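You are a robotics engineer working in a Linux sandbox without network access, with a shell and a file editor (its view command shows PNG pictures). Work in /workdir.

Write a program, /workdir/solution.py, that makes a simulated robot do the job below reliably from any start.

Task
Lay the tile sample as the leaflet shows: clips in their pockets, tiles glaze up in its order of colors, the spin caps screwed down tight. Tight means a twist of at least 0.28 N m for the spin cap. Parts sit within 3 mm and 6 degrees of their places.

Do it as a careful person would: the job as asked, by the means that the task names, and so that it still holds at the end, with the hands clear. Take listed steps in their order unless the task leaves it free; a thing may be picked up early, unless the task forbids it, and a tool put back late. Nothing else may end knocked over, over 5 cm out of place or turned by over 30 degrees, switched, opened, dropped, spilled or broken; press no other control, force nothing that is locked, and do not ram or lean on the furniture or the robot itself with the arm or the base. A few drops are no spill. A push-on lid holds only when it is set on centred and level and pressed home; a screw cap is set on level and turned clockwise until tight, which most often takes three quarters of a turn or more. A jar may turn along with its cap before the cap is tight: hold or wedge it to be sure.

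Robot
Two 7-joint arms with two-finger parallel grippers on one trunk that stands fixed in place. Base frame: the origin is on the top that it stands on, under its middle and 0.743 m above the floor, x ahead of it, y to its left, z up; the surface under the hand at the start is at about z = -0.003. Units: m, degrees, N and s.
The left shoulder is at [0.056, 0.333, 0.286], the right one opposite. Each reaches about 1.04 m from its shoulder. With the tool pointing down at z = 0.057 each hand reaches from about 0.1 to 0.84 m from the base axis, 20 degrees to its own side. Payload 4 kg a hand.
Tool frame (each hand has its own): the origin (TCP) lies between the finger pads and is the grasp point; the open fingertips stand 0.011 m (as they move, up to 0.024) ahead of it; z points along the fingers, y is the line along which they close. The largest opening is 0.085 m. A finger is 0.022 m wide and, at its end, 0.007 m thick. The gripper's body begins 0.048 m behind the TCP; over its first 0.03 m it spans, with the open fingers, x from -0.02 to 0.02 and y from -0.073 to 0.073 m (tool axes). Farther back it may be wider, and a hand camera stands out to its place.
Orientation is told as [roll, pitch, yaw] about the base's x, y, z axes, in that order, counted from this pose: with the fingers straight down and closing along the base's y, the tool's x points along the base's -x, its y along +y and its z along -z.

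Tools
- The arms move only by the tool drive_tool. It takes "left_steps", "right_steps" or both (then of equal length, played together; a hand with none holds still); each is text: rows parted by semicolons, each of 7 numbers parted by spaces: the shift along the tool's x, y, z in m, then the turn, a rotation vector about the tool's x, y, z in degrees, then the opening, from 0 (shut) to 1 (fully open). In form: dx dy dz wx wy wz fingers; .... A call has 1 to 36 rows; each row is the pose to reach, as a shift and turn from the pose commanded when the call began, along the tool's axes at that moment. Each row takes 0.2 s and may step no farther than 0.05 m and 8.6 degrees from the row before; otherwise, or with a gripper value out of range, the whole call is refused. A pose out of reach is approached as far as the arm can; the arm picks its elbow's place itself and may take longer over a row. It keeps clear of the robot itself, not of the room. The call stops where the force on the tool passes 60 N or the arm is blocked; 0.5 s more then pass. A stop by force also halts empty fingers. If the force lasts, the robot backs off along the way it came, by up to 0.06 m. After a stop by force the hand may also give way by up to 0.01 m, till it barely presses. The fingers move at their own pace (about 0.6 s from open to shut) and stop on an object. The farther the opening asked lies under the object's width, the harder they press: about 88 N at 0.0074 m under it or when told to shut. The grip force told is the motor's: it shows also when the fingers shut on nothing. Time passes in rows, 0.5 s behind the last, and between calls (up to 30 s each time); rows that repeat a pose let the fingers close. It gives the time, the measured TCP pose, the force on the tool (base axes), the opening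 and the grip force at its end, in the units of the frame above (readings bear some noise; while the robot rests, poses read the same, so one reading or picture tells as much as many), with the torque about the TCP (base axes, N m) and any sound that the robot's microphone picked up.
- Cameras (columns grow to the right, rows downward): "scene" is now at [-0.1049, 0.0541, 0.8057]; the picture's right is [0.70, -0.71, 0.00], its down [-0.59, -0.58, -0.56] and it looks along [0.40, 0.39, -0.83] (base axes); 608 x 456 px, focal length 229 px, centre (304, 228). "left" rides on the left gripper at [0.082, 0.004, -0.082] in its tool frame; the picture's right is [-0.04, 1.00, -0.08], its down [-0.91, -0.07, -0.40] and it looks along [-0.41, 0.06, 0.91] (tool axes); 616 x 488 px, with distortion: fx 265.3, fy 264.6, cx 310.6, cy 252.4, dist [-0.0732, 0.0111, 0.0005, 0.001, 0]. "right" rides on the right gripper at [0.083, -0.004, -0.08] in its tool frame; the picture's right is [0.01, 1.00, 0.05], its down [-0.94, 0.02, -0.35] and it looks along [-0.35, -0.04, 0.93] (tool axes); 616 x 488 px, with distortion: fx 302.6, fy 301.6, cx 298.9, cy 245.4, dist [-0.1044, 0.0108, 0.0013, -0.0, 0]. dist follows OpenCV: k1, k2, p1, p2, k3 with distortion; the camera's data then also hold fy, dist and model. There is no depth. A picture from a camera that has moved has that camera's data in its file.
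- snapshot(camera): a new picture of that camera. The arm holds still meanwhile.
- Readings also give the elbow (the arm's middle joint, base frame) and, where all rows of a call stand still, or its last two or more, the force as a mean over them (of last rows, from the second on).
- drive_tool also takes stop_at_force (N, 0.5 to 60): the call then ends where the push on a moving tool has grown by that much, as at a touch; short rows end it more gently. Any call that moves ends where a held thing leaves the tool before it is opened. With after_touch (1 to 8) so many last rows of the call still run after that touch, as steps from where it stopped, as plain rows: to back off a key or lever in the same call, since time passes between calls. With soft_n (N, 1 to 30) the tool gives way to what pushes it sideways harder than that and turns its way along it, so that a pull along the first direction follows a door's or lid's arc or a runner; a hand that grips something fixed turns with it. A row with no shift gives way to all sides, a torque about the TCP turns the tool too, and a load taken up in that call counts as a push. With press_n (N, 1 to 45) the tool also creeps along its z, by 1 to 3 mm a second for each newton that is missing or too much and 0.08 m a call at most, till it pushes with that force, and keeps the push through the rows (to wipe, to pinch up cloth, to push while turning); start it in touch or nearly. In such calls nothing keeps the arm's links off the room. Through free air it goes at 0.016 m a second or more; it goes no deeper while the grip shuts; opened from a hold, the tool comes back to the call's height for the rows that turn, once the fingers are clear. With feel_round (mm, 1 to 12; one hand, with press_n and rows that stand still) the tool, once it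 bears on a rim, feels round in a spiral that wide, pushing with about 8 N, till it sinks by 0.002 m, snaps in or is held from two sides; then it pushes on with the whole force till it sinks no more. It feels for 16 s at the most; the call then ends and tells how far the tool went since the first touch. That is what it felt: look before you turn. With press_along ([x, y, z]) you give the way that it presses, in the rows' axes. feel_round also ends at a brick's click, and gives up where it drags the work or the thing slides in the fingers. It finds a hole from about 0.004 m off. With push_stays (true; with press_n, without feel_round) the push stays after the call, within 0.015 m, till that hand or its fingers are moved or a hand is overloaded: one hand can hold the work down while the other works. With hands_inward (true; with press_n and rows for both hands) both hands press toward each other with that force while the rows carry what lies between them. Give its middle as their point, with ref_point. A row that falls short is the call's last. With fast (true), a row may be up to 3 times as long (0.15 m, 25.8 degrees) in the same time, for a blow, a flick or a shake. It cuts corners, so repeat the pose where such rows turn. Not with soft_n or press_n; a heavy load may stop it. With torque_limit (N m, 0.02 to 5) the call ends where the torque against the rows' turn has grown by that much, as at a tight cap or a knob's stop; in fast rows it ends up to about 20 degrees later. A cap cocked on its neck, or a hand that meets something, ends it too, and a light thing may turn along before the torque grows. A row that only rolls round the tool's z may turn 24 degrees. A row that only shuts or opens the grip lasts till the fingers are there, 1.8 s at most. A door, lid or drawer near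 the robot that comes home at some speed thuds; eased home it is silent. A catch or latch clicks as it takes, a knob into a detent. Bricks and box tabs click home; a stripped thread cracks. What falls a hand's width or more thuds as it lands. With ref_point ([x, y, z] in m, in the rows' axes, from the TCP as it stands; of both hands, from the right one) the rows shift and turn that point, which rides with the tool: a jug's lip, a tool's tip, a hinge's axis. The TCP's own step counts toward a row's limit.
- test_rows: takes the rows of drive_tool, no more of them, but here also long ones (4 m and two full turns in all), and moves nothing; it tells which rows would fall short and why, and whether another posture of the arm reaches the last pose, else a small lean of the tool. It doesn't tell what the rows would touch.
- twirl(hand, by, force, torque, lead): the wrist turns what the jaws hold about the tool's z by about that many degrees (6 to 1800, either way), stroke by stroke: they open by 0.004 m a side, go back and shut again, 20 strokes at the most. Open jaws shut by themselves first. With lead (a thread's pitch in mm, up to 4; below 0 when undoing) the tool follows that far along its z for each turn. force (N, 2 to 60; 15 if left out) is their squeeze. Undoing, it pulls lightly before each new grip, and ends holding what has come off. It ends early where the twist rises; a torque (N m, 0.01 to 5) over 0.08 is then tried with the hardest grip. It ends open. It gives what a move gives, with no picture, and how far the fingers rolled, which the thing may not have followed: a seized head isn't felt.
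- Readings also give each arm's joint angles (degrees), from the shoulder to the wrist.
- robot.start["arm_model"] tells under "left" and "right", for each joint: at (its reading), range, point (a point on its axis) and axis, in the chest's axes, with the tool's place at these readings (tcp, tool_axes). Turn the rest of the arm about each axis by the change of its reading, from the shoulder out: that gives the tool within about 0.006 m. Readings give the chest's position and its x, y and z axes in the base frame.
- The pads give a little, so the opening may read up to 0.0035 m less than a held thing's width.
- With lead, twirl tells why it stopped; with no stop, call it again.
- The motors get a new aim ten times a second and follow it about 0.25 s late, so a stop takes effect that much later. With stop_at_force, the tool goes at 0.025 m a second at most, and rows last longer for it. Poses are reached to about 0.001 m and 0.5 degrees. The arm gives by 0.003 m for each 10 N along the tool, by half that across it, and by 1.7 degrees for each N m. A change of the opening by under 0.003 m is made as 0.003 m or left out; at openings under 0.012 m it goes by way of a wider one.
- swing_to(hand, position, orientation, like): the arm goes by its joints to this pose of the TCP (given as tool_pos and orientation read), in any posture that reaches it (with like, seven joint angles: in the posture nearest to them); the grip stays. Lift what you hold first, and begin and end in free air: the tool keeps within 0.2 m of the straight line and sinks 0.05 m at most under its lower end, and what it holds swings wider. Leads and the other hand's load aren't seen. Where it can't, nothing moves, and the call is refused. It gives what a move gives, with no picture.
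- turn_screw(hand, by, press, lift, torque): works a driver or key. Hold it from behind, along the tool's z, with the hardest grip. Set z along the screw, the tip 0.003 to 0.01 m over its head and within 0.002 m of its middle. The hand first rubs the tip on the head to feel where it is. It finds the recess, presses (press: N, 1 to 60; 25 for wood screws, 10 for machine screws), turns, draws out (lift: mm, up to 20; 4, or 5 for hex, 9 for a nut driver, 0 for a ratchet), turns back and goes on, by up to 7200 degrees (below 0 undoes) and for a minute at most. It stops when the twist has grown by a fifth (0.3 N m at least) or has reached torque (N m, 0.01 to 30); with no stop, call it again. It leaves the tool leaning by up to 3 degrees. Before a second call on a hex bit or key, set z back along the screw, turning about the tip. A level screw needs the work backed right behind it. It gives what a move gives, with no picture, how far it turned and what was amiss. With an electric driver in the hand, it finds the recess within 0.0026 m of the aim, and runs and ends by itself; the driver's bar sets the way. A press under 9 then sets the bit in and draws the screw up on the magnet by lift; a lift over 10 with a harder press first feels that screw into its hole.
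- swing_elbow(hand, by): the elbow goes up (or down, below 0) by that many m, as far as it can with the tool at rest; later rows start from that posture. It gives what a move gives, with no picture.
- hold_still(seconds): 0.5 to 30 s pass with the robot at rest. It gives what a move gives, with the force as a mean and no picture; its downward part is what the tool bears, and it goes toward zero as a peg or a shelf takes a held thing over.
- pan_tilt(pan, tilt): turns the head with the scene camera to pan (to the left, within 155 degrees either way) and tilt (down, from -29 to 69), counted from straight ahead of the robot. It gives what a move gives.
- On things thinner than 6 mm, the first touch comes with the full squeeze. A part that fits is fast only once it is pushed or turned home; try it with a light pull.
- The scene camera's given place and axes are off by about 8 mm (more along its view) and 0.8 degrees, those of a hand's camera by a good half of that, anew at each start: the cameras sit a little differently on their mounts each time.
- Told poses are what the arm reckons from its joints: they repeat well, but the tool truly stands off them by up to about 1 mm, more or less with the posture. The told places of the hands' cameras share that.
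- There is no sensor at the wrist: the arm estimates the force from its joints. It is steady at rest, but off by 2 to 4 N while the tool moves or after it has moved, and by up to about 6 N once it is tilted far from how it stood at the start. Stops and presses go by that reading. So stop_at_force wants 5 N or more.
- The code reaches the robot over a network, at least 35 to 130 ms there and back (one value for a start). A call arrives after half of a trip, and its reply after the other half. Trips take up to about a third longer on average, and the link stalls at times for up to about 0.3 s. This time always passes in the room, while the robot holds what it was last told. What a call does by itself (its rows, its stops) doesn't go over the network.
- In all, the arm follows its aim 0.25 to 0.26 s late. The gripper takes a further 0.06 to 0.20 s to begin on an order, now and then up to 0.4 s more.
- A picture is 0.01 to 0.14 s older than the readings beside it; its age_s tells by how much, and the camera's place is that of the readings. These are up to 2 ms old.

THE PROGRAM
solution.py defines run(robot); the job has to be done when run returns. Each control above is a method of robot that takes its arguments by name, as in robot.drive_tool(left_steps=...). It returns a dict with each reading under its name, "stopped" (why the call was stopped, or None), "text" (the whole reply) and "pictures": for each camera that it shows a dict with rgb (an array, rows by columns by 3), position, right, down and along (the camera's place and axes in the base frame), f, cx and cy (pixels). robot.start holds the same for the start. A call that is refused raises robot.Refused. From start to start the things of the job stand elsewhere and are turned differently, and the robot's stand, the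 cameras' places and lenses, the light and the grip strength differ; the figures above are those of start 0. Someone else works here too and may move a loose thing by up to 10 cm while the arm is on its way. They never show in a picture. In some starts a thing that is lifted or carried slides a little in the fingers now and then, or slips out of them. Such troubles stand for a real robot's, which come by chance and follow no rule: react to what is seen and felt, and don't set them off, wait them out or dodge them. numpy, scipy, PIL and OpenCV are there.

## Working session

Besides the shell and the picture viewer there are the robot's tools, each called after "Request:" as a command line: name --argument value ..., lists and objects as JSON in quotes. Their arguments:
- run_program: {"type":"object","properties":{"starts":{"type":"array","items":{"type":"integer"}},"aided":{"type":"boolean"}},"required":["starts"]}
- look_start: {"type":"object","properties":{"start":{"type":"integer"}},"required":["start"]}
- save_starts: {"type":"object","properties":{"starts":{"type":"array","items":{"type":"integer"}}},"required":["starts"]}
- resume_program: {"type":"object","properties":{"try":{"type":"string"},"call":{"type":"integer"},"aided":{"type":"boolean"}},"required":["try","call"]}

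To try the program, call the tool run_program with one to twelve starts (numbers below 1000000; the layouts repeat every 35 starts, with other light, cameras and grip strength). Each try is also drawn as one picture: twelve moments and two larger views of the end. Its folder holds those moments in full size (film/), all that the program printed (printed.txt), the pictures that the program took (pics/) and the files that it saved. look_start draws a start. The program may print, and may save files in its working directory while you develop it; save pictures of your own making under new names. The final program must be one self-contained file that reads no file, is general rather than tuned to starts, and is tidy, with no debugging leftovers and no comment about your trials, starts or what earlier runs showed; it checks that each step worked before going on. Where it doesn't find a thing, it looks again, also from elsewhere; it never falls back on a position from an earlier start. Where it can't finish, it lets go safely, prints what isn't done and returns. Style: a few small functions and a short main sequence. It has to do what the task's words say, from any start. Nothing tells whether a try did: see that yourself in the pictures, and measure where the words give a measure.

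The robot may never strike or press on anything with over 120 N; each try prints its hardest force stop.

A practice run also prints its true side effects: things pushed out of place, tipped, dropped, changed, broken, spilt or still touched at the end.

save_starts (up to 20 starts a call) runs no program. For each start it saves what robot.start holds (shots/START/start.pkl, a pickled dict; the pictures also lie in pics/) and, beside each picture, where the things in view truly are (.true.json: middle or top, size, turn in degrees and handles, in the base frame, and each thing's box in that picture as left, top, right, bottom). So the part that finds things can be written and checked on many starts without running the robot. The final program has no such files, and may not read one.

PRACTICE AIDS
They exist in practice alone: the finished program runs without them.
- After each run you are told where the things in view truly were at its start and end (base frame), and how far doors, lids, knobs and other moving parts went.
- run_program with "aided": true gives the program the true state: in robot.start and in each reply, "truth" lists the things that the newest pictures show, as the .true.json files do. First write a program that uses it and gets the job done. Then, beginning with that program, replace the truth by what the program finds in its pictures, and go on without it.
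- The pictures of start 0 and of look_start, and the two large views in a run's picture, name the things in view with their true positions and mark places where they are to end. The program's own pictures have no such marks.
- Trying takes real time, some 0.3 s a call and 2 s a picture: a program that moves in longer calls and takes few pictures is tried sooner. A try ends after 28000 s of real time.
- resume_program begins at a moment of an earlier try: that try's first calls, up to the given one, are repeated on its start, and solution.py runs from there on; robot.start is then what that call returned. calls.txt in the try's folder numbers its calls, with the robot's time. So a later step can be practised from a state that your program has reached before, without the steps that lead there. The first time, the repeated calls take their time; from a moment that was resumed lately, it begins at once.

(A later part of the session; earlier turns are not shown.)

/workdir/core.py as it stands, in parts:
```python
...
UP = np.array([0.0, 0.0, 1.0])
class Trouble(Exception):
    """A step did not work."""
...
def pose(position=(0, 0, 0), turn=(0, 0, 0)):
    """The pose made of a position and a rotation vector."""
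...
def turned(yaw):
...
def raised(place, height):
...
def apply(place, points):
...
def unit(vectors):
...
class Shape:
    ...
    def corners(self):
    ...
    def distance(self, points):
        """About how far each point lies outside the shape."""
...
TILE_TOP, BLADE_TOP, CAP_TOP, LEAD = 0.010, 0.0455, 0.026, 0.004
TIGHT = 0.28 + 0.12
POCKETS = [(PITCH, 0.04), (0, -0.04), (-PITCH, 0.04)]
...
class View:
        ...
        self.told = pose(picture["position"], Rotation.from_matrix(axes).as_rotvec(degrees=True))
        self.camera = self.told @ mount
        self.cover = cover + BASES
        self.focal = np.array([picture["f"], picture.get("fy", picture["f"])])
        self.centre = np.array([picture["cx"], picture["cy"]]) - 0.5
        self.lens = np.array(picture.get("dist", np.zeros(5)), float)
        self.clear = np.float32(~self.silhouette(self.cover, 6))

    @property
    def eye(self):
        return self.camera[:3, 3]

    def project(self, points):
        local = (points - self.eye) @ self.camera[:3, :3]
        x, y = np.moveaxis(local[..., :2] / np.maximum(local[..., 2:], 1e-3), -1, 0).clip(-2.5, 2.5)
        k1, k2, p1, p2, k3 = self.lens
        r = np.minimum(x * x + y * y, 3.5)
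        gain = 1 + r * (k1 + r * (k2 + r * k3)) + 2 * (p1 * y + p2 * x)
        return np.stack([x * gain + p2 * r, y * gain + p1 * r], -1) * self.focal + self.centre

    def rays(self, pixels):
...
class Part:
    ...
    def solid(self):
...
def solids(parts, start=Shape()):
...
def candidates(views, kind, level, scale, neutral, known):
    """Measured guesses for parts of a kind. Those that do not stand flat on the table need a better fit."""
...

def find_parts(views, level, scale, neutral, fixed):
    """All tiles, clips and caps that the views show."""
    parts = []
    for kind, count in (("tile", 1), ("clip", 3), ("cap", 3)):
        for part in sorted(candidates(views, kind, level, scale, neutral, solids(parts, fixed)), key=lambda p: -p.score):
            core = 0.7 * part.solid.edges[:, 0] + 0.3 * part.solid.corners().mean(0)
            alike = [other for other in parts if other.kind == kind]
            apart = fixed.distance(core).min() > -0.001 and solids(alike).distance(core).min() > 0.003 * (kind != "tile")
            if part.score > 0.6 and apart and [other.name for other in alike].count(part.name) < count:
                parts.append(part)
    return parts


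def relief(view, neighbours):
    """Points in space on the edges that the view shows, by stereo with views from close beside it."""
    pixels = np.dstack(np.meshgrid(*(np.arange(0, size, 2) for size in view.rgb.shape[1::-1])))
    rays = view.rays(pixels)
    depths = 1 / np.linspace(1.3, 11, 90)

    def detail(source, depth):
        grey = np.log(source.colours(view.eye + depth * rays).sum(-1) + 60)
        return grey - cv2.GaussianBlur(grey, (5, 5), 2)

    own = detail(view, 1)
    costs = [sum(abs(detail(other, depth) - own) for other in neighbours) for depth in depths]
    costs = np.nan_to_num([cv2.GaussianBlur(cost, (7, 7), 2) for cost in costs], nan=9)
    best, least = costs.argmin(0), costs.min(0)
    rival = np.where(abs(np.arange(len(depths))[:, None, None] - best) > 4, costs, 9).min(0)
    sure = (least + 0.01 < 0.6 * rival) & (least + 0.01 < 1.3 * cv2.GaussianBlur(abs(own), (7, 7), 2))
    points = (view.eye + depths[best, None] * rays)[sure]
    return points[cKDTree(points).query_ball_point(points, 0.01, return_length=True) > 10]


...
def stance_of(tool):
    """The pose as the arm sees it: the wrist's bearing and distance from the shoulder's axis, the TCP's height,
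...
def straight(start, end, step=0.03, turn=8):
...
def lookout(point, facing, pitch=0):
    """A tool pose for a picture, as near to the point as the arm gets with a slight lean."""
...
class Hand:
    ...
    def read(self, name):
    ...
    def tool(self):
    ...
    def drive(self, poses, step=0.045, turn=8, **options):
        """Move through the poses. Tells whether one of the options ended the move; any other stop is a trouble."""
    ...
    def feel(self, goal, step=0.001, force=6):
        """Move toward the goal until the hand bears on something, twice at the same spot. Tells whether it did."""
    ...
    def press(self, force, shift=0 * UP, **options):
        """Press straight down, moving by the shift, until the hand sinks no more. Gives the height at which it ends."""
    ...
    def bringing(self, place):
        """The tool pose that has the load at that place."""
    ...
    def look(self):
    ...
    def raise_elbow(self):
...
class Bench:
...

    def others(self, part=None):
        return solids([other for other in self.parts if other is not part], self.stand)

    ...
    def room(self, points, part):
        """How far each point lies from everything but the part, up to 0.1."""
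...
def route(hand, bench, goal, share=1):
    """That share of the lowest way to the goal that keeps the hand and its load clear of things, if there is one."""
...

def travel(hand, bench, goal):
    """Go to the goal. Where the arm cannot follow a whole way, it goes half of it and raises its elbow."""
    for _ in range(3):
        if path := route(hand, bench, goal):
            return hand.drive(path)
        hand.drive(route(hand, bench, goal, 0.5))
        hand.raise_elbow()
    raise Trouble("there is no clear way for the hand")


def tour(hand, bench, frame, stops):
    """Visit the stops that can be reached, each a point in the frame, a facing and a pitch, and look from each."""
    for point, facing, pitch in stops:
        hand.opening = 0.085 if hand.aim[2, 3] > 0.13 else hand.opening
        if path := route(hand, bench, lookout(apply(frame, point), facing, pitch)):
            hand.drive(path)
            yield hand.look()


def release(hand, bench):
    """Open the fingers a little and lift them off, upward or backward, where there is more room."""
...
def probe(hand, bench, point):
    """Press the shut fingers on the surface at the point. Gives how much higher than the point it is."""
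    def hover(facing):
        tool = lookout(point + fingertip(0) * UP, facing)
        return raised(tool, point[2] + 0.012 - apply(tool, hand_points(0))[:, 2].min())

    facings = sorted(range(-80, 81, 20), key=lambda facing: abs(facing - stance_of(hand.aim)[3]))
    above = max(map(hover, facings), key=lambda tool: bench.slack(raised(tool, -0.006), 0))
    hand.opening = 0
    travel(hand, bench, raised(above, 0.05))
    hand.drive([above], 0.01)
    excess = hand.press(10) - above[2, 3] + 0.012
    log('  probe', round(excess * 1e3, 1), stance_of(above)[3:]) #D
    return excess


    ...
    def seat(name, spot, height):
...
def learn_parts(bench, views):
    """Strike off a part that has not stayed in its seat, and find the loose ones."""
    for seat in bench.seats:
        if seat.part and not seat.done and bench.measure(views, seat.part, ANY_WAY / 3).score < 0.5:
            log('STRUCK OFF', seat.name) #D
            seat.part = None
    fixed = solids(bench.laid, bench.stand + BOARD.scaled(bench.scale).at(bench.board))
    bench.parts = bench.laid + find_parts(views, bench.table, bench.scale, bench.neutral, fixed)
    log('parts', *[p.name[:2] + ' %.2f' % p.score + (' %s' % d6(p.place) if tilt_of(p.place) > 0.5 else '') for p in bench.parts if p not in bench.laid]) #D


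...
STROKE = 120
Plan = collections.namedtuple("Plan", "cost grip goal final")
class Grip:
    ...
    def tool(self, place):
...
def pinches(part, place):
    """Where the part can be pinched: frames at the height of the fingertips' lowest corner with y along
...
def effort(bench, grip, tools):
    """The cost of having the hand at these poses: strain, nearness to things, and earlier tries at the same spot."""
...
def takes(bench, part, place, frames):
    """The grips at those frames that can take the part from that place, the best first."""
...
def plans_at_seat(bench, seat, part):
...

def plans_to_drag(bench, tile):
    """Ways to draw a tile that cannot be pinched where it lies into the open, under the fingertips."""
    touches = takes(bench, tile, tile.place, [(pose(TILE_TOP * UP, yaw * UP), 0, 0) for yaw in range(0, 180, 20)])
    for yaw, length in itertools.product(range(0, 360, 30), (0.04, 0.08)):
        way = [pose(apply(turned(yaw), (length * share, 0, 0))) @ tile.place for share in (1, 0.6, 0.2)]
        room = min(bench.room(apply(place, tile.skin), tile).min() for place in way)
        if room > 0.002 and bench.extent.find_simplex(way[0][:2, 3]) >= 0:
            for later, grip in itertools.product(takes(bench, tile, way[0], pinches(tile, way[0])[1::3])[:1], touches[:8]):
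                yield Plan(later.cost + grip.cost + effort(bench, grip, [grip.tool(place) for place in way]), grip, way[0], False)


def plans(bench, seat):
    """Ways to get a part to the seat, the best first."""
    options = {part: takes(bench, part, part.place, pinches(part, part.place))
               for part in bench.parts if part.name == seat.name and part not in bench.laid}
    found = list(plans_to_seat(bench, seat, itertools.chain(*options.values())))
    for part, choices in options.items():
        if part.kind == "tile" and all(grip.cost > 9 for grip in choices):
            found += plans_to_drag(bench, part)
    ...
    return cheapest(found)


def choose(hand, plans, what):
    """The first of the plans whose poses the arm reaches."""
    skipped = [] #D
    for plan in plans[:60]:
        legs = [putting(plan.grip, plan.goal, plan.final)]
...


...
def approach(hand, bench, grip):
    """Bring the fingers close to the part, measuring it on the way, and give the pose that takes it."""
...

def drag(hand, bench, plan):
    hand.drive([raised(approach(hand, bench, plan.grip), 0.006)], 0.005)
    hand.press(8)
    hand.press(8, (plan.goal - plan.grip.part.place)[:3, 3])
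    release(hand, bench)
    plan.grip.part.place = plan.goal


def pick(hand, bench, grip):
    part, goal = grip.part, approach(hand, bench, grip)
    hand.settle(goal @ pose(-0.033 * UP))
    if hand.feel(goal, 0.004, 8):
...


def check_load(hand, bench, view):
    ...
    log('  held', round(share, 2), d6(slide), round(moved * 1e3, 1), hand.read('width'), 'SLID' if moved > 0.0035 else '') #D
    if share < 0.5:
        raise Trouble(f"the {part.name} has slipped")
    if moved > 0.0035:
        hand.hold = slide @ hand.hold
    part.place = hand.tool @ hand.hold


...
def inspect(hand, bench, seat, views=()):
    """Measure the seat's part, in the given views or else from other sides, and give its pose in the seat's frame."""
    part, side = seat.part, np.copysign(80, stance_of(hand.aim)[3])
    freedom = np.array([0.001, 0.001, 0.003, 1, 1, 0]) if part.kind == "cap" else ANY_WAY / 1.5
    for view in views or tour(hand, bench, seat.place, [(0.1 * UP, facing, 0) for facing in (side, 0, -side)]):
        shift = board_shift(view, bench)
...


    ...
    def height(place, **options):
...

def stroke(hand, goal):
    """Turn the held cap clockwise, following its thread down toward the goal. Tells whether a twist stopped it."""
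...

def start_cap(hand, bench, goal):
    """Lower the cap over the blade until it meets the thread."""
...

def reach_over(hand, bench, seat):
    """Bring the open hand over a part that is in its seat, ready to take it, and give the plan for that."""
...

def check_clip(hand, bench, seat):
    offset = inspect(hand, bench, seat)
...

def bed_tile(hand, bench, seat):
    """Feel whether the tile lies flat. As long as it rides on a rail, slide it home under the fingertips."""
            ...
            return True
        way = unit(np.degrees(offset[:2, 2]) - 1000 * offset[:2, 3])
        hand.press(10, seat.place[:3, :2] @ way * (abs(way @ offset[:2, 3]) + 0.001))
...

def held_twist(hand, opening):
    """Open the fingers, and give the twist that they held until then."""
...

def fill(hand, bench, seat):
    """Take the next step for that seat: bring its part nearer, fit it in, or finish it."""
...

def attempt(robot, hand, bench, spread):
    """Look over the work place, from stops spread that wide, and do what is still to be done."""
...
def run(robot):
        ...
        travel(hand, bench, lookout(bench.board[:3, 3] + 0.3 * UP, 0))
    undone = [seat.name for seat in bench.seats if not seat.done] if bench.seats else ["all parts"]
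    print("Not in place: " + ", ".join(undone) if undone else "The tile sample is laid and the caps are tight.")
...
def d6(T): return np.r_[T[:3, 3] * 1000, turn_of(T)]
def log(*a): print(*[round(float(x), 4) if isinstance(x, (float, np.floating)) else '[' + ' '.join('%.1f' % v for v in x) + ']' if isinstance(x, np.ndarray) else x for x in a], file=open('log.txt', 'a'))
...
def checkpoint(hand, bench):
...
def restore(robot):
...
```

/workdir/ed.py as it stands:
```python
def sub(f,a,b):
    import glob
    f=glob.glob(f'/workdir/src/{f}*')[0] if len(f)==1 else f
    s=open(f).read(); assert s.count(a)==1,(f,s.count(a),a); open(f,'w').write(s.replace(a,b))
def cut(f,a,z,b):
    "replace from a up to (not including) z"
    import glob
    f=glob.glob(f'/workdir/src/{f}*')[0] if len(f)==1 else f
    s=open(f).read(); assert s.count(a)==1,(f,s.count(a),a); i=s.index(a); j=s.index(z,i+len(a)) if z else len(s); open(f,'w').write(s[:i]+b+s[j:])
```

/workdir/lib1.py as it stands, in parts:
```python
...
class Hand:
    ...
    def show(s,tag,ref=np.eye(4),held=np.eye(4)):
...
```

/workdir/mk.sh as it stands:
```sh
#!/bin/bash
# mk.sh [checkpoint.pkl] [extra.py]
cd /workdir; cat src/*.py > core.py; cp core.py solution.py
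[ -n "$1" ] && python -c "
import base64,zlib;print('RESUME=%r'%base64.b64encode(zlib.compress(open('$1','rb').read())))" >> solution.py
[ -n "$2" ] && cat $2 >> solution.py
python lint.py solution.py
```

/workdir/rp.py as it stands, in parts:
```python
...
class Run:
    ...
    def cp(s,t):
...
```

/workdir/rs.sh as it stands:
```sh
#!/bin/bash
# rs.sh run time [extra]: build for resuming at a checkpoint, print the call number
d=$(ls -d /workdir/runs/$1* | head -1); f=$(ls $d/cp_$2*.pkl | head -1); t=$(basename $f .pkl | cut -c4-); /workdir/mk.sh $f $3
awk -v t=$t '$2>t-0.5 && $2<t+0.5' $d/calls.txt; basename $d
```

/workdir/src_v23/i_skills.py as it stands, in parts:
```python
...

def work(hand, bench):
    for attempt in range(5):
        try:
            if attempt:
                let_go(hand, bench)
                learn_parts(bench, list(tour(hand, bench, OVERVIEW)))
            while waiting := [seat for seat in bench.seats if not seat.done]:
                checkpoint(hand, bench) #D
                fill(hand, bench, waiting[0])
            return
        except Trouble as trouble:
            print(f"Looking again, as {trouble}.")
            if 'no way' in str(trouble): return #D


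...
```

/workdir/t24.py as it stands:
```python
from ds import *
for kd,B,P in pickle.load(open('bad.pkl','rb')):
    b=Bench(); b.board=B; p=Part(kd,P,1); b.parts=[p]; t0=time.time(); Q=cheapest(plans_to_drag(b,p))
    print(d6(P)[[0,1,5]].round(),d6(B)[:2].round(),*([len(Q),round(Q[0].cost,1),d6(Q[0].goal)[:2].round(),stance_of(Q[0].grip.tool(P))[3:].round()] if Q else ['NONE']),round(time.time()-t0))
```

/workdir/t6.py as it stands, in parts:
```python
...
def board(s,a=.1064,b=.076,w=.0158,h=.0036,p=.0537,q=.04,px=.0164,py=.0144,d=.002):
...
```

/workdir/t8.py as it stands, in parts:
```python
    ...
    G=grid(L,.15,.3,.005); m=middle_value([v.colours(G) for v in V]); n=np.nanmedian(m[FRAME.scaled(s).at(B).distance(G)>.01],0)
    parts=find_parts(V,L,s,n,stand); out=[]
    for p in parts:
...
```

View /workdir/o.png

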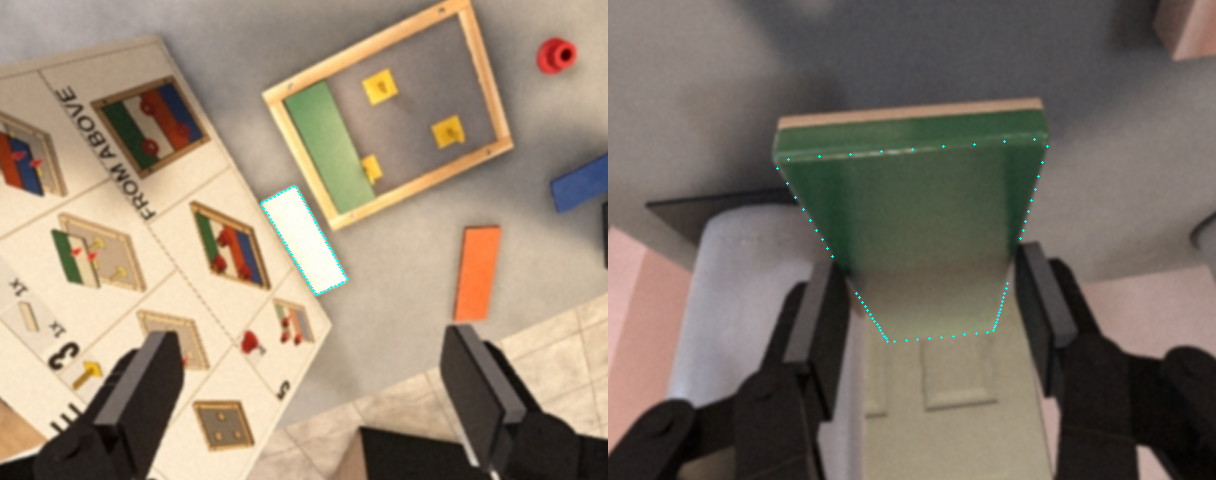

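```bash
cd /workdir && cat > e5.py <<'E'
from ed import *
cut('h','''    for yaw, length in itertools.product(range(0, 360, 30), (0.04, 0.08)):''','def plans(bench','''    least = min(0.002, bench.room(apply(tile.place, tile.skin), tile).min() - 0.003)
    for along, across in itertools.product(np.linspace(-0.2, 0.2, 9), np.linspace(-0.08, 0.08, 5)):
        goal = tile.place @ pose((along, across, 0))
        way = straight(tile.place, corner(tile, goal)) + straight(corner(tile, goal), goal)
        if bench.extent.find_simplex(goal[:2, 3]) >= 0 and all(bench.room(apply(p, tile.skin), tile).min() > least for p in way):
            for later, grip in itertools.product(takes(bench, tile, goal, pinches(tile, goal)[1::3])[:1], touches[:24:3]):
                cost = effort(bench, grip, [grip.tool(place) for place in way]) + len(way) / 4
                yield Plan(later.cost + grip.cost + cost, grip, goal, False)


''')
sub('h','def plans_to_drag','''def corner(tile, goal):
    """Where a tile that is drawn lengthwise and then sideways to the goal changes its direction."""
    return tile.place @ pose((inv(tile.place) @ goal)[:3, 3] * (1, 0, 0))


def plans_to_drag''')
sub('h','''    skipped = [] #D
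''','''    hand.raise_elbow()
    skipped = [] #D
''')
cut('i','def drag','def pick','''def drag(hand, bench, plan):
    tile = plan.grip.part
    hand.feel(raised(approach(hand, bench, plan.grip), -0.004), 0.002)
    hand.press(8)
    for place in (corner(tile, plan.goal), plan.goal):
        hand.press(8, (place - tile.place)[:3, 3])
        tile.place = place
    release(hand, bench)


''')
sub('i','''    if share < 0.5:
        raise Trouble(f"the {part.name} has slipped")
    if moved > 0.0035:
        hand.hold = slide @ hand.hold
''','''    if share < (0.5 if moved > 0.0035 else 0.25):
        raise Trouble(f"the {part.name} has slipped")
    if moved > 0.0035:
        hand.hold = slide @ hand.hold
''')
sub('g','''    hand.drive([above], 0.01)
    excess = hand.press(10)''','''    hand.drive([above], 0.01)
    hand.feel(raised(above, -0.014))
    excess = hand.press(10)''')
cut('g','def travel','def tour','''def travel(hand, bench, goal):
    """Go to the goal. Where no whole way will do, go half of one, or over the board, and try again from there."""
    hubs = [lookout(bench.board[:3, 3] + 0.15 * UP, facing) for facing in (stance_of(hand.aim)[3], 0, stance_of(goal)[3])]
    for stop, share in [(hand.aim, 1), (goal, 0.5)] + [(hub, 1) for hub in hubs]:
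        if stop is not hand.aim:
            hand.drive(route(hand, bench, stop, share))
            hand.raise_elbow()
        if path := route(hand, bench, goal):
            return hand.drive(path)
    raise Trouble("there is no clear way for the hand")


''')
sub('g','''    bench.parts = bench.laid + find_parts(views, bench.table, bench.scale, bench.neutral, fixed)''','''    wanted = [seat.name for seat in bench.seats if not seat.part]
    bench.parts = bench.laid + find_parts(views, wanted, bench.table, bench.scale, bench.neutral, fixed)''')
cut('e','def find_parts','def relief','''def find_parts(views, wanted, level, scale, neutral, fixed):
    """Those of the wanted tiles, clips and caps that the views show."""
    parts = []
    for kind in (kind for kind in ("tile", "clip", "cap") if any(kind in name for name in wanted)):
        for part in sorted(candidates(views, kind, level, scale, neutral, solids(parts, fixed)), key=lambda p: -p.score):
            core = 0.6 * part.solid.edges[:, 0] + 0.4 * part.solid.corners().mean(0)
            alike = [other for other in parts if other.kind == kind]
            apart = fixed.distance(core).min() > 0 and solids(alike).distance(core).min() > 0.003 * (kind != "tile")
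            if part.score > 0.6 and apart and [other.name for other in alike].count(part.name) < wanted.count(part.name):
                parts.append(part)
    return parts


''')
E
python e5.py; sed -i "s/find_parts(V,L/find_parts(V,[c+' tile' for c in GLAZES]+['clip','cap']*3,L/" t8.py
cat > x2.py <<'E'
def tr(hand):
    T = hand.robot.snapshot(camera='left').get('truth', [])
    return ' '.join('%s(%s %.1f)' % (t['name'][:2], ' '.join('%.1f' % (v * 1e3) for v in t['centre']), t['yaw']) for t in T if t['name'][:3] in ('gre', 'whi') or (t['name'][:3] in ('spi', 'lev') and t['centre'][0] > .4))
def run(robot):
    hand, bench = restore(robot); seat = bench.seats[7]
    _, grip, goal, _ = reach_over(hand, bench, seat); gap = inspect(hand, bench, seat, [hand.look()])[2, 3]; stops = 0
    print(tr(hand)); print([t for t in hand.robot.snapshot(camera='left')['truth'] if 'spin' in t['name']][0])
    for k in range(22):
        hand.drive([hand.bringing(raised(goal, gap))], 0.01); hand.grip(grip.width - 0.01)
        turns = np.arange(1, 37) * 1.5 if gap < 0.004 else np.arange(1, 17) * 7.5
        start = hand.aim @ hand.hold; t0 = hand.read('ft_torque')[2]
        s = hand.drive([hand.bringing(raised(start, -LEAD * bench.scale * a / 360) @ turned(-a)) for a in turns], torque_limit=0.25 + 0.05 * stops, press_n=6, press_along=list(-hand.aim[2, :3]))
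        at, f, t1 = d6(inv(goal) @ hand.tool @ hand.hold), hand.read('force'), hand.read('ft_torque')[2]; stops += s
        tw = held_twist(hand, grip.opening); gap += LEAD * bench.scale * at[5] / 360
        print(k, s, 'gap %.1f' % (gap * 1e3), at, f, t0, t1, round(tw, 2), tr(hand) if gap < 0.003 else '')
        if stops > 3: break
E
./rs.sh 027_start42 844 x2.py
```

```text
720 844.9 s drive_tool
027_start42
```

Request:
resume_program --try "027_start42" --call 720 --aided true

```text
start 42: the program ran to its end; ended at 1009 s after 73 calls; force stops 0; side effects: the hand isn't clear of sb cap0; picture: runs/028_start42/film.png
truly, at the start (base frame, m): green sample tile middle [0.342, 0.318, 0.0], turned -92.0 degrees; white sample tile middle [0.13, 0.172, 0.0], turned 33.0 degrees; orange sample tile middle [0.52, 0.243, 0.0], turned -108.0 degrees; blue sample tile middle [0.425, 0.268, 0.0], turned -92.0 degrees; leveling clip middle [0.229, -0.184, 0.016], turned 179.0 degrees; leveling clip middle [0.224, 0.029, 0.016], turned 27.0 degrees; leveling clip middle [0.357, -0.186, 0.016], turned -68.0 degrees; spin cap middle [0.076, -0.131, 0.007], turned 49.0 degrees; spin cap middle [0.283, -0.056, 0.007], turned 162.0 degrees; spin cap middle [0.252, -0.098, 0.007], turned -172.0 degrees; tile leaflet middle [0.641, -0.007, 0.121], turned -97.0 degrees; gooseneck spout middle [0.426, -0.372, 0.103], turned 173.0 degrees; soap pump middle [0.32, -0.392, 0.04], turned -167.0 degrees; blue valve cartridge middle [0.256, -0.407, 0.034], turned -97.0 degrees
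truly, at the end (base frame, m): green sample tile middle [0.437, 0.03, 0.013], turned -96.0 degrees; white sample tile middle [0.386, 0.037, 0.013], turned -96.0 degrees; orange sample tile middle [0.338, 0.042, 0.013], turned 83.0 degrees; blue sample tile middle [0.288, 0.048, 0.013], turned -97.0 degrees; leveling clip middle [0.416, 0.07, 0.028], turned 80.0 degrees; leveling clip middle [0.318, 0.082, 0.027], turned -96.0 degrees; leveling clip middle [0.358, 0.002, 0.027], turned -97.0 degrees; spin cap middle [0.416, 0.07, 0.03], turned -48.0 degrees; spin cap middle [0.283, -0.056, 0.007], turned 162.0 degrees; spin cap middle [0.252, -0.098, 0.007], turned -172.0 degrees; tile leaflet middle [0.641, -0.007, 0.121], turned -97.0 degrees; bonnet nut middle [0.136, -0.506, 0.003], turned -39.0 degrees; gooseneck spout middle [0.426, -0.372, 0.103], turned 173.0 degrees; soap pump middle [0.32, -0.392, 0.04], turned -167.0 degrees; red valve cartridge middle [0.196, -0.4, 0.034], turned -97.0 degrees; blue valve cartridge middle [0.256, -0.407, 0.034], turned -97.0 degrees
gr(436.0 31.0 13.0 -97.0) wh(387.0 36.0 13.0 -96.0) le(416.0 70.0 27.0 81.0) sp(416.0 70.0 42.0 44.0)
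{'name': 'spin cap', 'centre': [0.416, 0.07, 0.042], 'size': [0.037, 0.035, 0.024], 'yaw': 44.0, 'tilt': 0, 'foot_top_z': [0.03, 0.054]}
0 False gap 11.5 [   0.3    0.6   10.3    0.4    0.4 -120.1] [-0.8, 3.5, 7.1] 0.17 0.13 0.02 
1 False gap 10.3 [   0.7    0.5    6.    -0.1    0.2 -119.5] [-0.9, 2.3, 5.5] 0.26 0.01 0.05 
2 True gap 10.0 [ -1.4  -0.    6.9   0.    0.3 -32.5] [1.0, 1.2, 0.3] -0.13 0.17 -0.02 
3 False gap 8.7 [  -0.1   -0.2    8.2   -0.1   -0.2 -119.8] [0.1, 2.5, 5.2] 0.0 0.25 0.01 
4 True gap 8.5 [  0.5  -0.2   4.9   0.   -0.2 -23.2] [0.2, 0.1, 0.6] -0.18 -0.02 0.01 
5 False gap 7.3 [   0.     0.6    6.7    0.     0.1 -119.7] [1.6, 3.7, 5.4] 0.17 0.08 0.02 
6 False gap 6.0 [   0.1    0.     1.8    0.4    0.  -119.9] [-2.0, 3.6, 5.2] -0.03 -0.09 0.01 
7 True gap 5.7 [ -0.5  -0.1   2.8  -0.4   0.3 -33.9] [1.2, 0.6, -0.4] -0.2 -0.01 0.0 
8 False gap 4.5 [  -0.1   -0.1    3.6    0.4   -0.1 -119.5] [0.3, 2.2, 7.1] 0.02 -0.03 -0.03 
9 False gap 3.2 [   0.2    0.1   -0.7   -0.6   -0.1 -120. ] [-0.7, 2.3, 6.7] 0.02 -0.14 -0.01 
10 False gap 2.7 [  0.1  -0.8  -0.9   0.3  -0.1 -54.1] [-0.4, 0.8, 5.9] 0.14 0.04 0.01 gr(437.0 31.0 13.0 -97.0) wh(387.0 37.0 13.0 -96.0) le(416.0 70.0 27.0 83.0) sp(416.0 70.0 32.0 147.0)
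11 False gap 2.1 [ -0.1   0.4  -0.8  -0.    0.2 -53.9] [-0.4, 1.9, 6.2] 0.01 0.04 0.05 gr(437.0 31.0 13.0 -97.0) wh(387.0 37.0 13.0 -96.0) le(416.0 70.0 27.0 82.0) sp(416.0 70.0 31.0 93.0)
12 False gap 1.6 [  0.1  -0.6  -2.5  -0.1   0.1 -54.2] [-0.5, 2.4, 5.0] -0.11 0.16 0.03 gr(437.0 31.0 13.0 -97.0) wh(387.0 37.0 13.0 -96.0) le(416.0 70.0 27.0 83.0) sp(416.0 70.0 30.0 39.0)
13 False gap 1.0 [  0.   -0.4  -2.6  -0.3  -0.1 -53.7] [-0.2, 0.8, 5.0] -0.07 0.06 0.07 gr(437.0 30.0 13.0 -97.0) wh(386.0 37.0 13.0 -96.0) le(416.0 70.0 27.0 83.0) sp(416.0 70.0 30.0 -15.0)
14 True gap 0.7 [ -0.3   0.6  -2.1   0.3  -0.3 -34. ] [1.0, -0.5, -1.4] 0.07 0.16 -0.11 gr(437.0 30.0 13.0 -96.0) wh(386.0 37.0 13.0 -96.0) le(416.0 70.0 28.0 80.0) sp(416.0 70.0 30.0 -48.0)
```

```bash
cd /workdir && python - <<'E'
s=open('x2.py').read()
s=s.replace("    for k in range(22):","    for k in range(32):")
s=s.replace("        start = hand.aim","        if gap < 0.0013: turns = np.arange(1, 5) * 1.5\n        start = hand.aim")
s=s.replace("torque_limit=0.25 + 0.05 * stops, press_n=6, press_along=list(-hand.aim[2, :3]))","torque_limit=2)")
s=s.replace("        print(k, s, 'gap %.1f' % (gap * 1e3), at, f, t0, t1, round(tw, 2), tr(hand) if gap < 0.003 else '')\n        if stops > 3: break","        if gap < 0.0016: print(k, at, f, round(tw, 2), tr(hand).replace('.0', ''))\n        stops += tw > 0.45\n        if stops > 3: break")
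open('x2.py','w').write(s)
E
./rs.sh 027_start42 844 x2.py
```

```text
720 844.9 s drive_tool
027_start42
```

Request:
resume_program --try "027_start42" --call 720 --aided true

```text
start 42: the program ran to its end; ended at 1057 s after 158 calls; force stops 0; side effects: the hand isn't clear of sb cap0; picture: runs/029_start42/film.png
truly, at the start (base frame, m): green sample tile middle [0.342, 0.318, 0.0], turned -92.0 degrees; white sample tile middle [0.13, 0.172, 0.0], turned 33.0 degrees; orange sample tile middle [0.52, 0.243, 0.0], turned -108.0 degrees; blue sample tile middle [0.425, 0.268, 0.0], turned -92.0 degrees; leveling clip middle [0.229, -0.184, 0.016], turned 179.0 degrees; leveling clip middle [0.224, 0.029, 0.016], turned 27.0 degrees; leveling clip middle [0.357, -0.186, 0.016], turned -68.0 degrees; spin cap middle [0.076, -0.131, 0.007], turned 49.0 degrees; spin cap middle [0.283, -0.056, 0.007], turned 162.0 degrees; spin cap middle [0.252, -0.098, 0.007], turned -172.0 degrees; tile leaflet middle [0.641, -0.007, 0.121], turned -97.0 degrees; gooseneck spout middle [0.426, -0.372, 0.103], turned 173.0 degrees; soap pump middle [0.32, -0.392, 0.04], turned -167.0 degrees; blue valve cartridge middle [0.256, -0.407, 0.034], turned -97.0 degrees
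truly, at the end (base frame, m): green sample tile middle [0.437, 0.03, 0.013], turned -96.0 degrees; white sample tile middle [0.387, 0.036, 0.013], turned -96.0 degrees; orange sample tile middle [0.338, 0.042, 0.013], turned 82.0 degrees; blue sample tile middle [0.288, 0.048, 0.013], turned -97.0 degrees; leveling clip middle [0.416, 0.07, 0.028], turned 81.0 degrees; leveling clip middle [0.318, 0.082, 0.027], turned -96.0 degrees; leveling clip middle [0.358, 0.002, 0.027], turned -97.0 degrees; spin cap middle [0.416, 0.07, 0.03], turned -61.0 degrees; spin cap middle [0.283, -0.056, 0.007], turned 162.0 degrees; spin cap middle [0.252, -0.098, 0.007], turned -172.0 degrees; tile leaflet middle [0.641, -0.007, 0.121], turned -97.0 degrees; bonnet nut middle [0.136, -0.506, 0.003], turned -39.0 degrees; gooseneck spout middle [0.426, -0.372, 0.103], turned 173.0 degrees; soap pump middle [0.32, -0.392, 0.04], turned -167.0 degrees; red valve cartridge middle [0.196, -0.4, 0.034], turned -97.0 degrees; blue valve cartridge middle [0.256, -0.407, 0.034], turned -97.0 degrees
.1] 0.03 gr(436 30 13 -97) wh(387 36 13 -96) le(416 70 27 81) sp(416 70 30 8)
13 [-0.4  0.2  1.1  0.1  0.2 -5.8] [0.6, 0.3, 0.0] 0.03 gr(436 30 13 -97) wh(387 36 13 -96) le(416 70 27 81) sp(416 70 30 3)
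14 [-0.5  0.4  1.   0.2  0.2 -5.8] [1.6, 1.1, -1.3] 0.03 gr(436 30 13 -97) wh(387 36 13 -96) le(416 70 27 81) sp(416 70 30 -2)
15 [-0.3  0.4  0.1  0.2  0.2 -6. ] [0.7, 1.9, -0.6] 0.03 gr(436 30 13 -97) wh(387 36 13 -96) le(416 70 27 81) sp(416 70 30 -7)
16 [-0.6  0.4  0.1  0.2  0.2 -6. ] [1.6, 1.5, -0.5] 0.03 gr(436 30 13 -97) wh(387 36 13 -96) le(416 70 27 81) sp(416 70 30 -12)
17 [-0.6  0.4  0.3  0.2  0.2 -5.9] [0.4, 1.0, -0.4] 0.03 gr(436 30 13 -97) wh(387 36 13 -96) le(416 70 27 81) sp(416 70 30 -17)
18 [-0.6  0.4  0.4  0.2  0.2 -5.7] [0.3, 0.7, -2.2] 0.09 gr(436 30 13 -97) wh(387 36 13 -96) le(416 70 28 81) sp(416 70 30 -22)
19 [-0.6  0.4  0.5  0.2  0.2 -5.9] [1.3, -1.5, -0.5] 0.03 gr(436 30 13 -97) wh(387 36 13 -96) le(416 70 28 81) sp(416 70 30 -27)
20 [-0.4  0.4  0.6  0.2  0.3 -5.8] [-0.4, -0.3, 2.2] -0.01 gr(436 30 13 -97) wh(387 36 13 -96) le(416 70 28 81) sp(416 70 30 -32)
21 [-0.5  0.4 -0.1  0.2  0.3 -5.9] [0.0, 0.3, -0.7] 0.03 gr(436 30 13 -97) wh(387 36 13 -96) le(416 70 28 81) sp(416 70 30 -37)
22 [-0.5  0.5  0.   0.2  0.3 -5.9] [0.1, 0.6, 0.9] 0.1 gr(437 30 13 -96) wh(387 36 13 -96) le(416 70 28 81) sp(416 70 30 -42)
23 [-0.3  0.4  0.1  0.1  0.3 -5.6] [2.5, 0.1, 0.5] 0.1 gr(437 30 13 -96) wh(387 36 13 -96) le(416 70 28 81) sp(416 70 30 -47)
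24 [-0.2  0.4  0.2  0.1  0.3 -5.3] [1.8, 1.7, -0.1] 0.25 gr(437 30 13 -96) wh(387 37 13 -96) le(416 70 28 81) sp(416 70 30 -51)
25 [ 0.3  0.3 -0.6  0.1  0.2 -5.1] [1.1, 3.6, -1.7] 0.3 gr(437 30 13 -96) wh(387 37 13 -96) le(416 70 28 81) sp(416 70 30 -56)
26 [-0.5  0.5 -0.3  0.2  0.1 -5.3] [1.1, 0.9, -0.8] 0.41 gr(437 30 13 -96) wh(387 37 13 -96) le(416 70 28 81) sp(416 70 30 -57)
27 [-0.1  0.6 -0.3  0.2  0.1 -5.3] [1.6, 0.1, -1.9] 0.41 gr(437 30 13 -96) wh(387 37 13 -96) le(416 70 28 81) sp(416 70 30 -59)
28 [-0.6  0.2 -0.6  0.1 -0.  -5.3] [1.7, 1.8, -0.7] 0.5 gr(437 30 13 -96) wh(387 36 13 -96) le(416 70 28 81) sp(416 70 30 -60)
29 [-0.1  0.2 -0.5  0.1 -0.  -4.9] [0.6, 1.3, -0.6] 0.41 gr(437 30 13 -96) wh(387 36 13 -96) le(416 70 28 81) sp(416 70 30 -61)
30 [-0.3  0.2 -0.5 -0.  -0.  -5.1] [1.2, 0.0, 0.4] 0.53 gr(437 30 13 -96) wh(387 36 13 -96) le(416 70 28 81) sp(416 70 30 -61)
31 [-0.1  0.5 -0.4  0.1 -0.  -5.2] [0.3, 0.9, 2.4] 0.48 gr(437 30 13 -96) wh(387 36 13 -96) le(416 70 28 81) sp(416 70 30 -61)
```

```bash
cd /workdir && cat > e6.py <<'E'
from ed import *
sub('i','for view in views or tour(hand, bench, seat.place, [(0.1 * UP, facing, 0) for facing in (side, 0, -side)]):',
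 'for view in itertools.chain(views, tour(hand, bench, seat.place, [(0.1 * UP, facing, 0) for facing in (side, 0, -side)])):')
sub('i','in the given views or else from other sides','in the given views or from other sides')
cut('i','def stroke','def start_cap','''def stroke(hand, angle):
    """Turn the held cap clockwise, following its thread with a slight push. Tells whether a twist stopped it."""
    start = raised(hand.aim @ hand.hold, -0.0007)
    turns = np.linspace(0, angle, 4 + abs(angle) // 9)[1:]
    return hand.drive([hand.bringing(raised(start, -LEAD * a / 360) @ turned(-a)) for a in turns], torque_limit=1 if angle < 10 else 0.6)


''')
cut('i','def reach_over','def check_clip','')
cut('i','def bed_tile','        way = unit(np.degrees','''def lies_flat(hand, bench, seat):
    """Look at the tile and feel its height. The fingertips stay on it."""
    offset = inspect(hand, bench, seat)
    excess = probe(hand, bench, seat.place[:3, 3] + TILE_TOP * bench.scale * UP)
    return -0.003 < excess < 0.001 and norm(offset[:2, 3]) < 0.0026


def bed_tile(hand, bench, seat):
    """As long as the tile rides on a rail or a clip, slide it home under the fingertips."""
    for _ in range(6):
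        if lies_flat(hand, bench, seat):
            release(hand, bench)
            return True
        offset = inv(seat.place) @ seat.part.place
''')
cut('i','def held_twist','def fill','''def turn_cap(hand, plan, gap, angle):
    """Take the cap that stands so high over its goal, turn it and let go. Gives the twist that it held against."""
    hand.drive([hand.bringing(raised(plan.goal, gap))], 0.01)
    hand.grip(plan.grip.width - 0.01)
    if stroke(hand, angle):
        stroke(hand, 4)
        log('   stopped') #D
    at, f = d6(inv(plan.goal) @ hand.tool @ hand.hold), hand.read('force') #D
    twist = hand.read("ft_torque")[2]
    hand.grip(plan.grip.opening)
    log('  turn', angle, round(gap * 1e3, 1), round(twist - hand.read("ft_torque")[2], 2), f, at) if twist - hand.read("ft_torque")[2] > 0.12 else 0 #D
    return twist - hand.read("ft_torque")[2]


def reach_over(hand, bench, seat):
    """Bring the open hand over a cap that is on its clip, and give the plan for turning it."""
    plan = choose(hand, plans_at_seat(bench, seat, seat.part), "reach")
    hand.opening, hand.hold = plan.grip.opening, plan.grip.hold
    travel(hand, bench, hand.bringing(raised(plan.goal, 0.06)))
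    return plan


def tighten(hand, bench, seat):
    """Screw the cap down, in ever shorter strokes, until it lies on the tiles and holds against the twist asked for."""
    plan, twist = reach_over(hand, bench, seat), 0
    above = hand.aim
    for _ in range(16):
        gap = inspect(hand, bench, seat, [hand.look()])[2, 3]
        if twist > TIGHT and gap < 0.003:
            return True
        travel(hand, bench, above)
        if twist > TIGHT:
            twist = turn_cap(hand, plan, gap, -60)
        for _ in range(5):
            angle = 8 if twist > 0.12 else 20 if gap < 0.003 else STROKE
            twist = turn_cap(hand, plan, gap, angle)
            gap = max(gap - LEAD * bench.scale * angle / 360, 0)
            seat.part.place = raised(seat.place, gap)
            if twist > TIGHT:
                break
        hand.drive([raised(hand.aim, 0.03), above], 0.012)
    raise Trouble("a cap does not get tight")


def recheck(hand, bench):
    """Make sure that the caps have not dragged a tile off its bed. If they have, slacken them again."""
    for seat in (seat for seat in bench.seats if seat.part.kind == "tile"):
        seat.done = lies_flat(hand, bench, seat)
        release(hand, bench)
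    if not all(seat.done for seat in bench.seats):
        log('RECHECK FAILED') #D
        for seat in (seat for seat in bench.seats if seat.name == "cap"):
            seat.done = False
            turn_cap(hand, reach_over(hand, bench, seat), 0, -60)
            release(hand, bench)


''')
cut('i','''    for seat in bench.seats:
        for _ in range(10):''','def run','''    work(hand, bench)


''')
sub('i','def attempt','''def work(hand, bench):
    """Fill the seats in their order."""
    for _ in range(50):
        checkpoint(hand, bench) #D
        if bench.waiting:
            fill(hand, bench, bench.waiting[0])
        else:
            recheck(hand, bench)
            if not bench.waiting:
                return
    raise Trouble("the work does not get on")


def attempt''')
sub('g','''    def others(self''','''    @property
    def waiting(self):
        return [seat for seat in self.seats if not seat.done]

    def others(self''')
sub('i','[seat.name for seat in bench.seats if not seat.done] if','[seat.name for seat in bench.waiting] if')
sub('z','''            for seat in bench.seats:
                while not seat.done: checkpoint(hand, bench); fill(hand, bench, seat)''','''            work(hand, bench)''')
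sub('b','TIGHT = 0.28 + 0.12','TIGHT = 0.28 + 0.12')
E
python e6.py; ./mk.sh; cat > t25.py <<'E'
from rp import *
r=Run('027_start45'); h,b=r.cp(615); t0=time.time(); P=plans(b,b.seats[4]); print(len(P),P[0].cost,d6(P[0].goal),P[0].grip.width,time.time()-t0)
E
python t25.py; sed -i 's/b.parts=\[p\]; t0/b.parts=[p]; b.extent=Delaunay(np.r_[BASES.corners()[:,:2],[(.6,.3),(.6,-.3)]]); t0/' t24.py; python t24.py
```

```text
unused ['QUICK']
39 2.481538264813353 [442.61 289.98  -6.87  -0.     0.    97.09] 0.0 8.0771963596344
[ 76. 127.  50.] [322.  64.] 70 6.3 [266. 228.] [ 43. -20.  22.] 2
[ 57.  94. 146.] [332.  43.] 38 10.5 [120. 100.] [ 60. -26.  15.] 2
[ 70. 133.  66.] [315.  -3.] 40 8.2 [184. 192.] [ 29. -15.  26.] 2
[ 53. 171.  51.] [308.  92.] 29 6.6 [-40. 183.] [-38.  19.  24.] 2
[ 109.  115. -114.] [353.  41.] 56 4.2 [166. 145.] [ 29. -10.  17.] 2
[  69.  179. -124.] [327.   6.] 44 8.1 [247. 300.] [ 30. -15.  26.] 2
[ 49. 190.  77.] [322.  64.] 15 9.8 [-29. 208.] [-22.  11.  28.] 1
[ 42. 163.  63.] [322.  64.] 11 6.1 [-29. 200.] [-34.  14.  21.] 1
[101. 222.  62.] [353. 102.] 48 6.6 [171. 185.] [-4.  2. 30.] 2
[ 35. 172.  55.] [299.  99.] 28 5.8 [  2. 195.] [-25.  11.  23.] 1
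[ 54. 135.  63.] [299.  99.] 12 11.8 [-17. 172.] [-44.  24.  25.] 1
[85. 98. 89.] [332.  43.] 51 4.5 [125.  98.] [ 62. -22.  12.] 2
[ 76. 130.  85.] [333.   0.] 26 2.6 [155. 123.] [22. -6. 14.] 1
[130. 232.  51.] [361.   7.] 117 5.7 [286. 299.] [ 2. -1. 30.] 2
[ 134.  259. -120.] [340.  41.] 55 6.9 [253. 305.] [ 9. -5. 35.] 2
[  5. 138. -80.] [284.  23.] 18 10.7 [ 84. 152.] [-30.  15.  26.] 1
[ 84. 193.  50.] [340.  41.] 79 6.9 [274. 295.] [ 23. -12.  28.] 2
[  82.  180. -129.] [284.  23.] 47 6.4 [270. 284.] [ 25. -13.  27.] 2
[  73.  161. -108.] [353.  41.] 24 5.9 [150. 137.] [21. -9. 23.] 1
```

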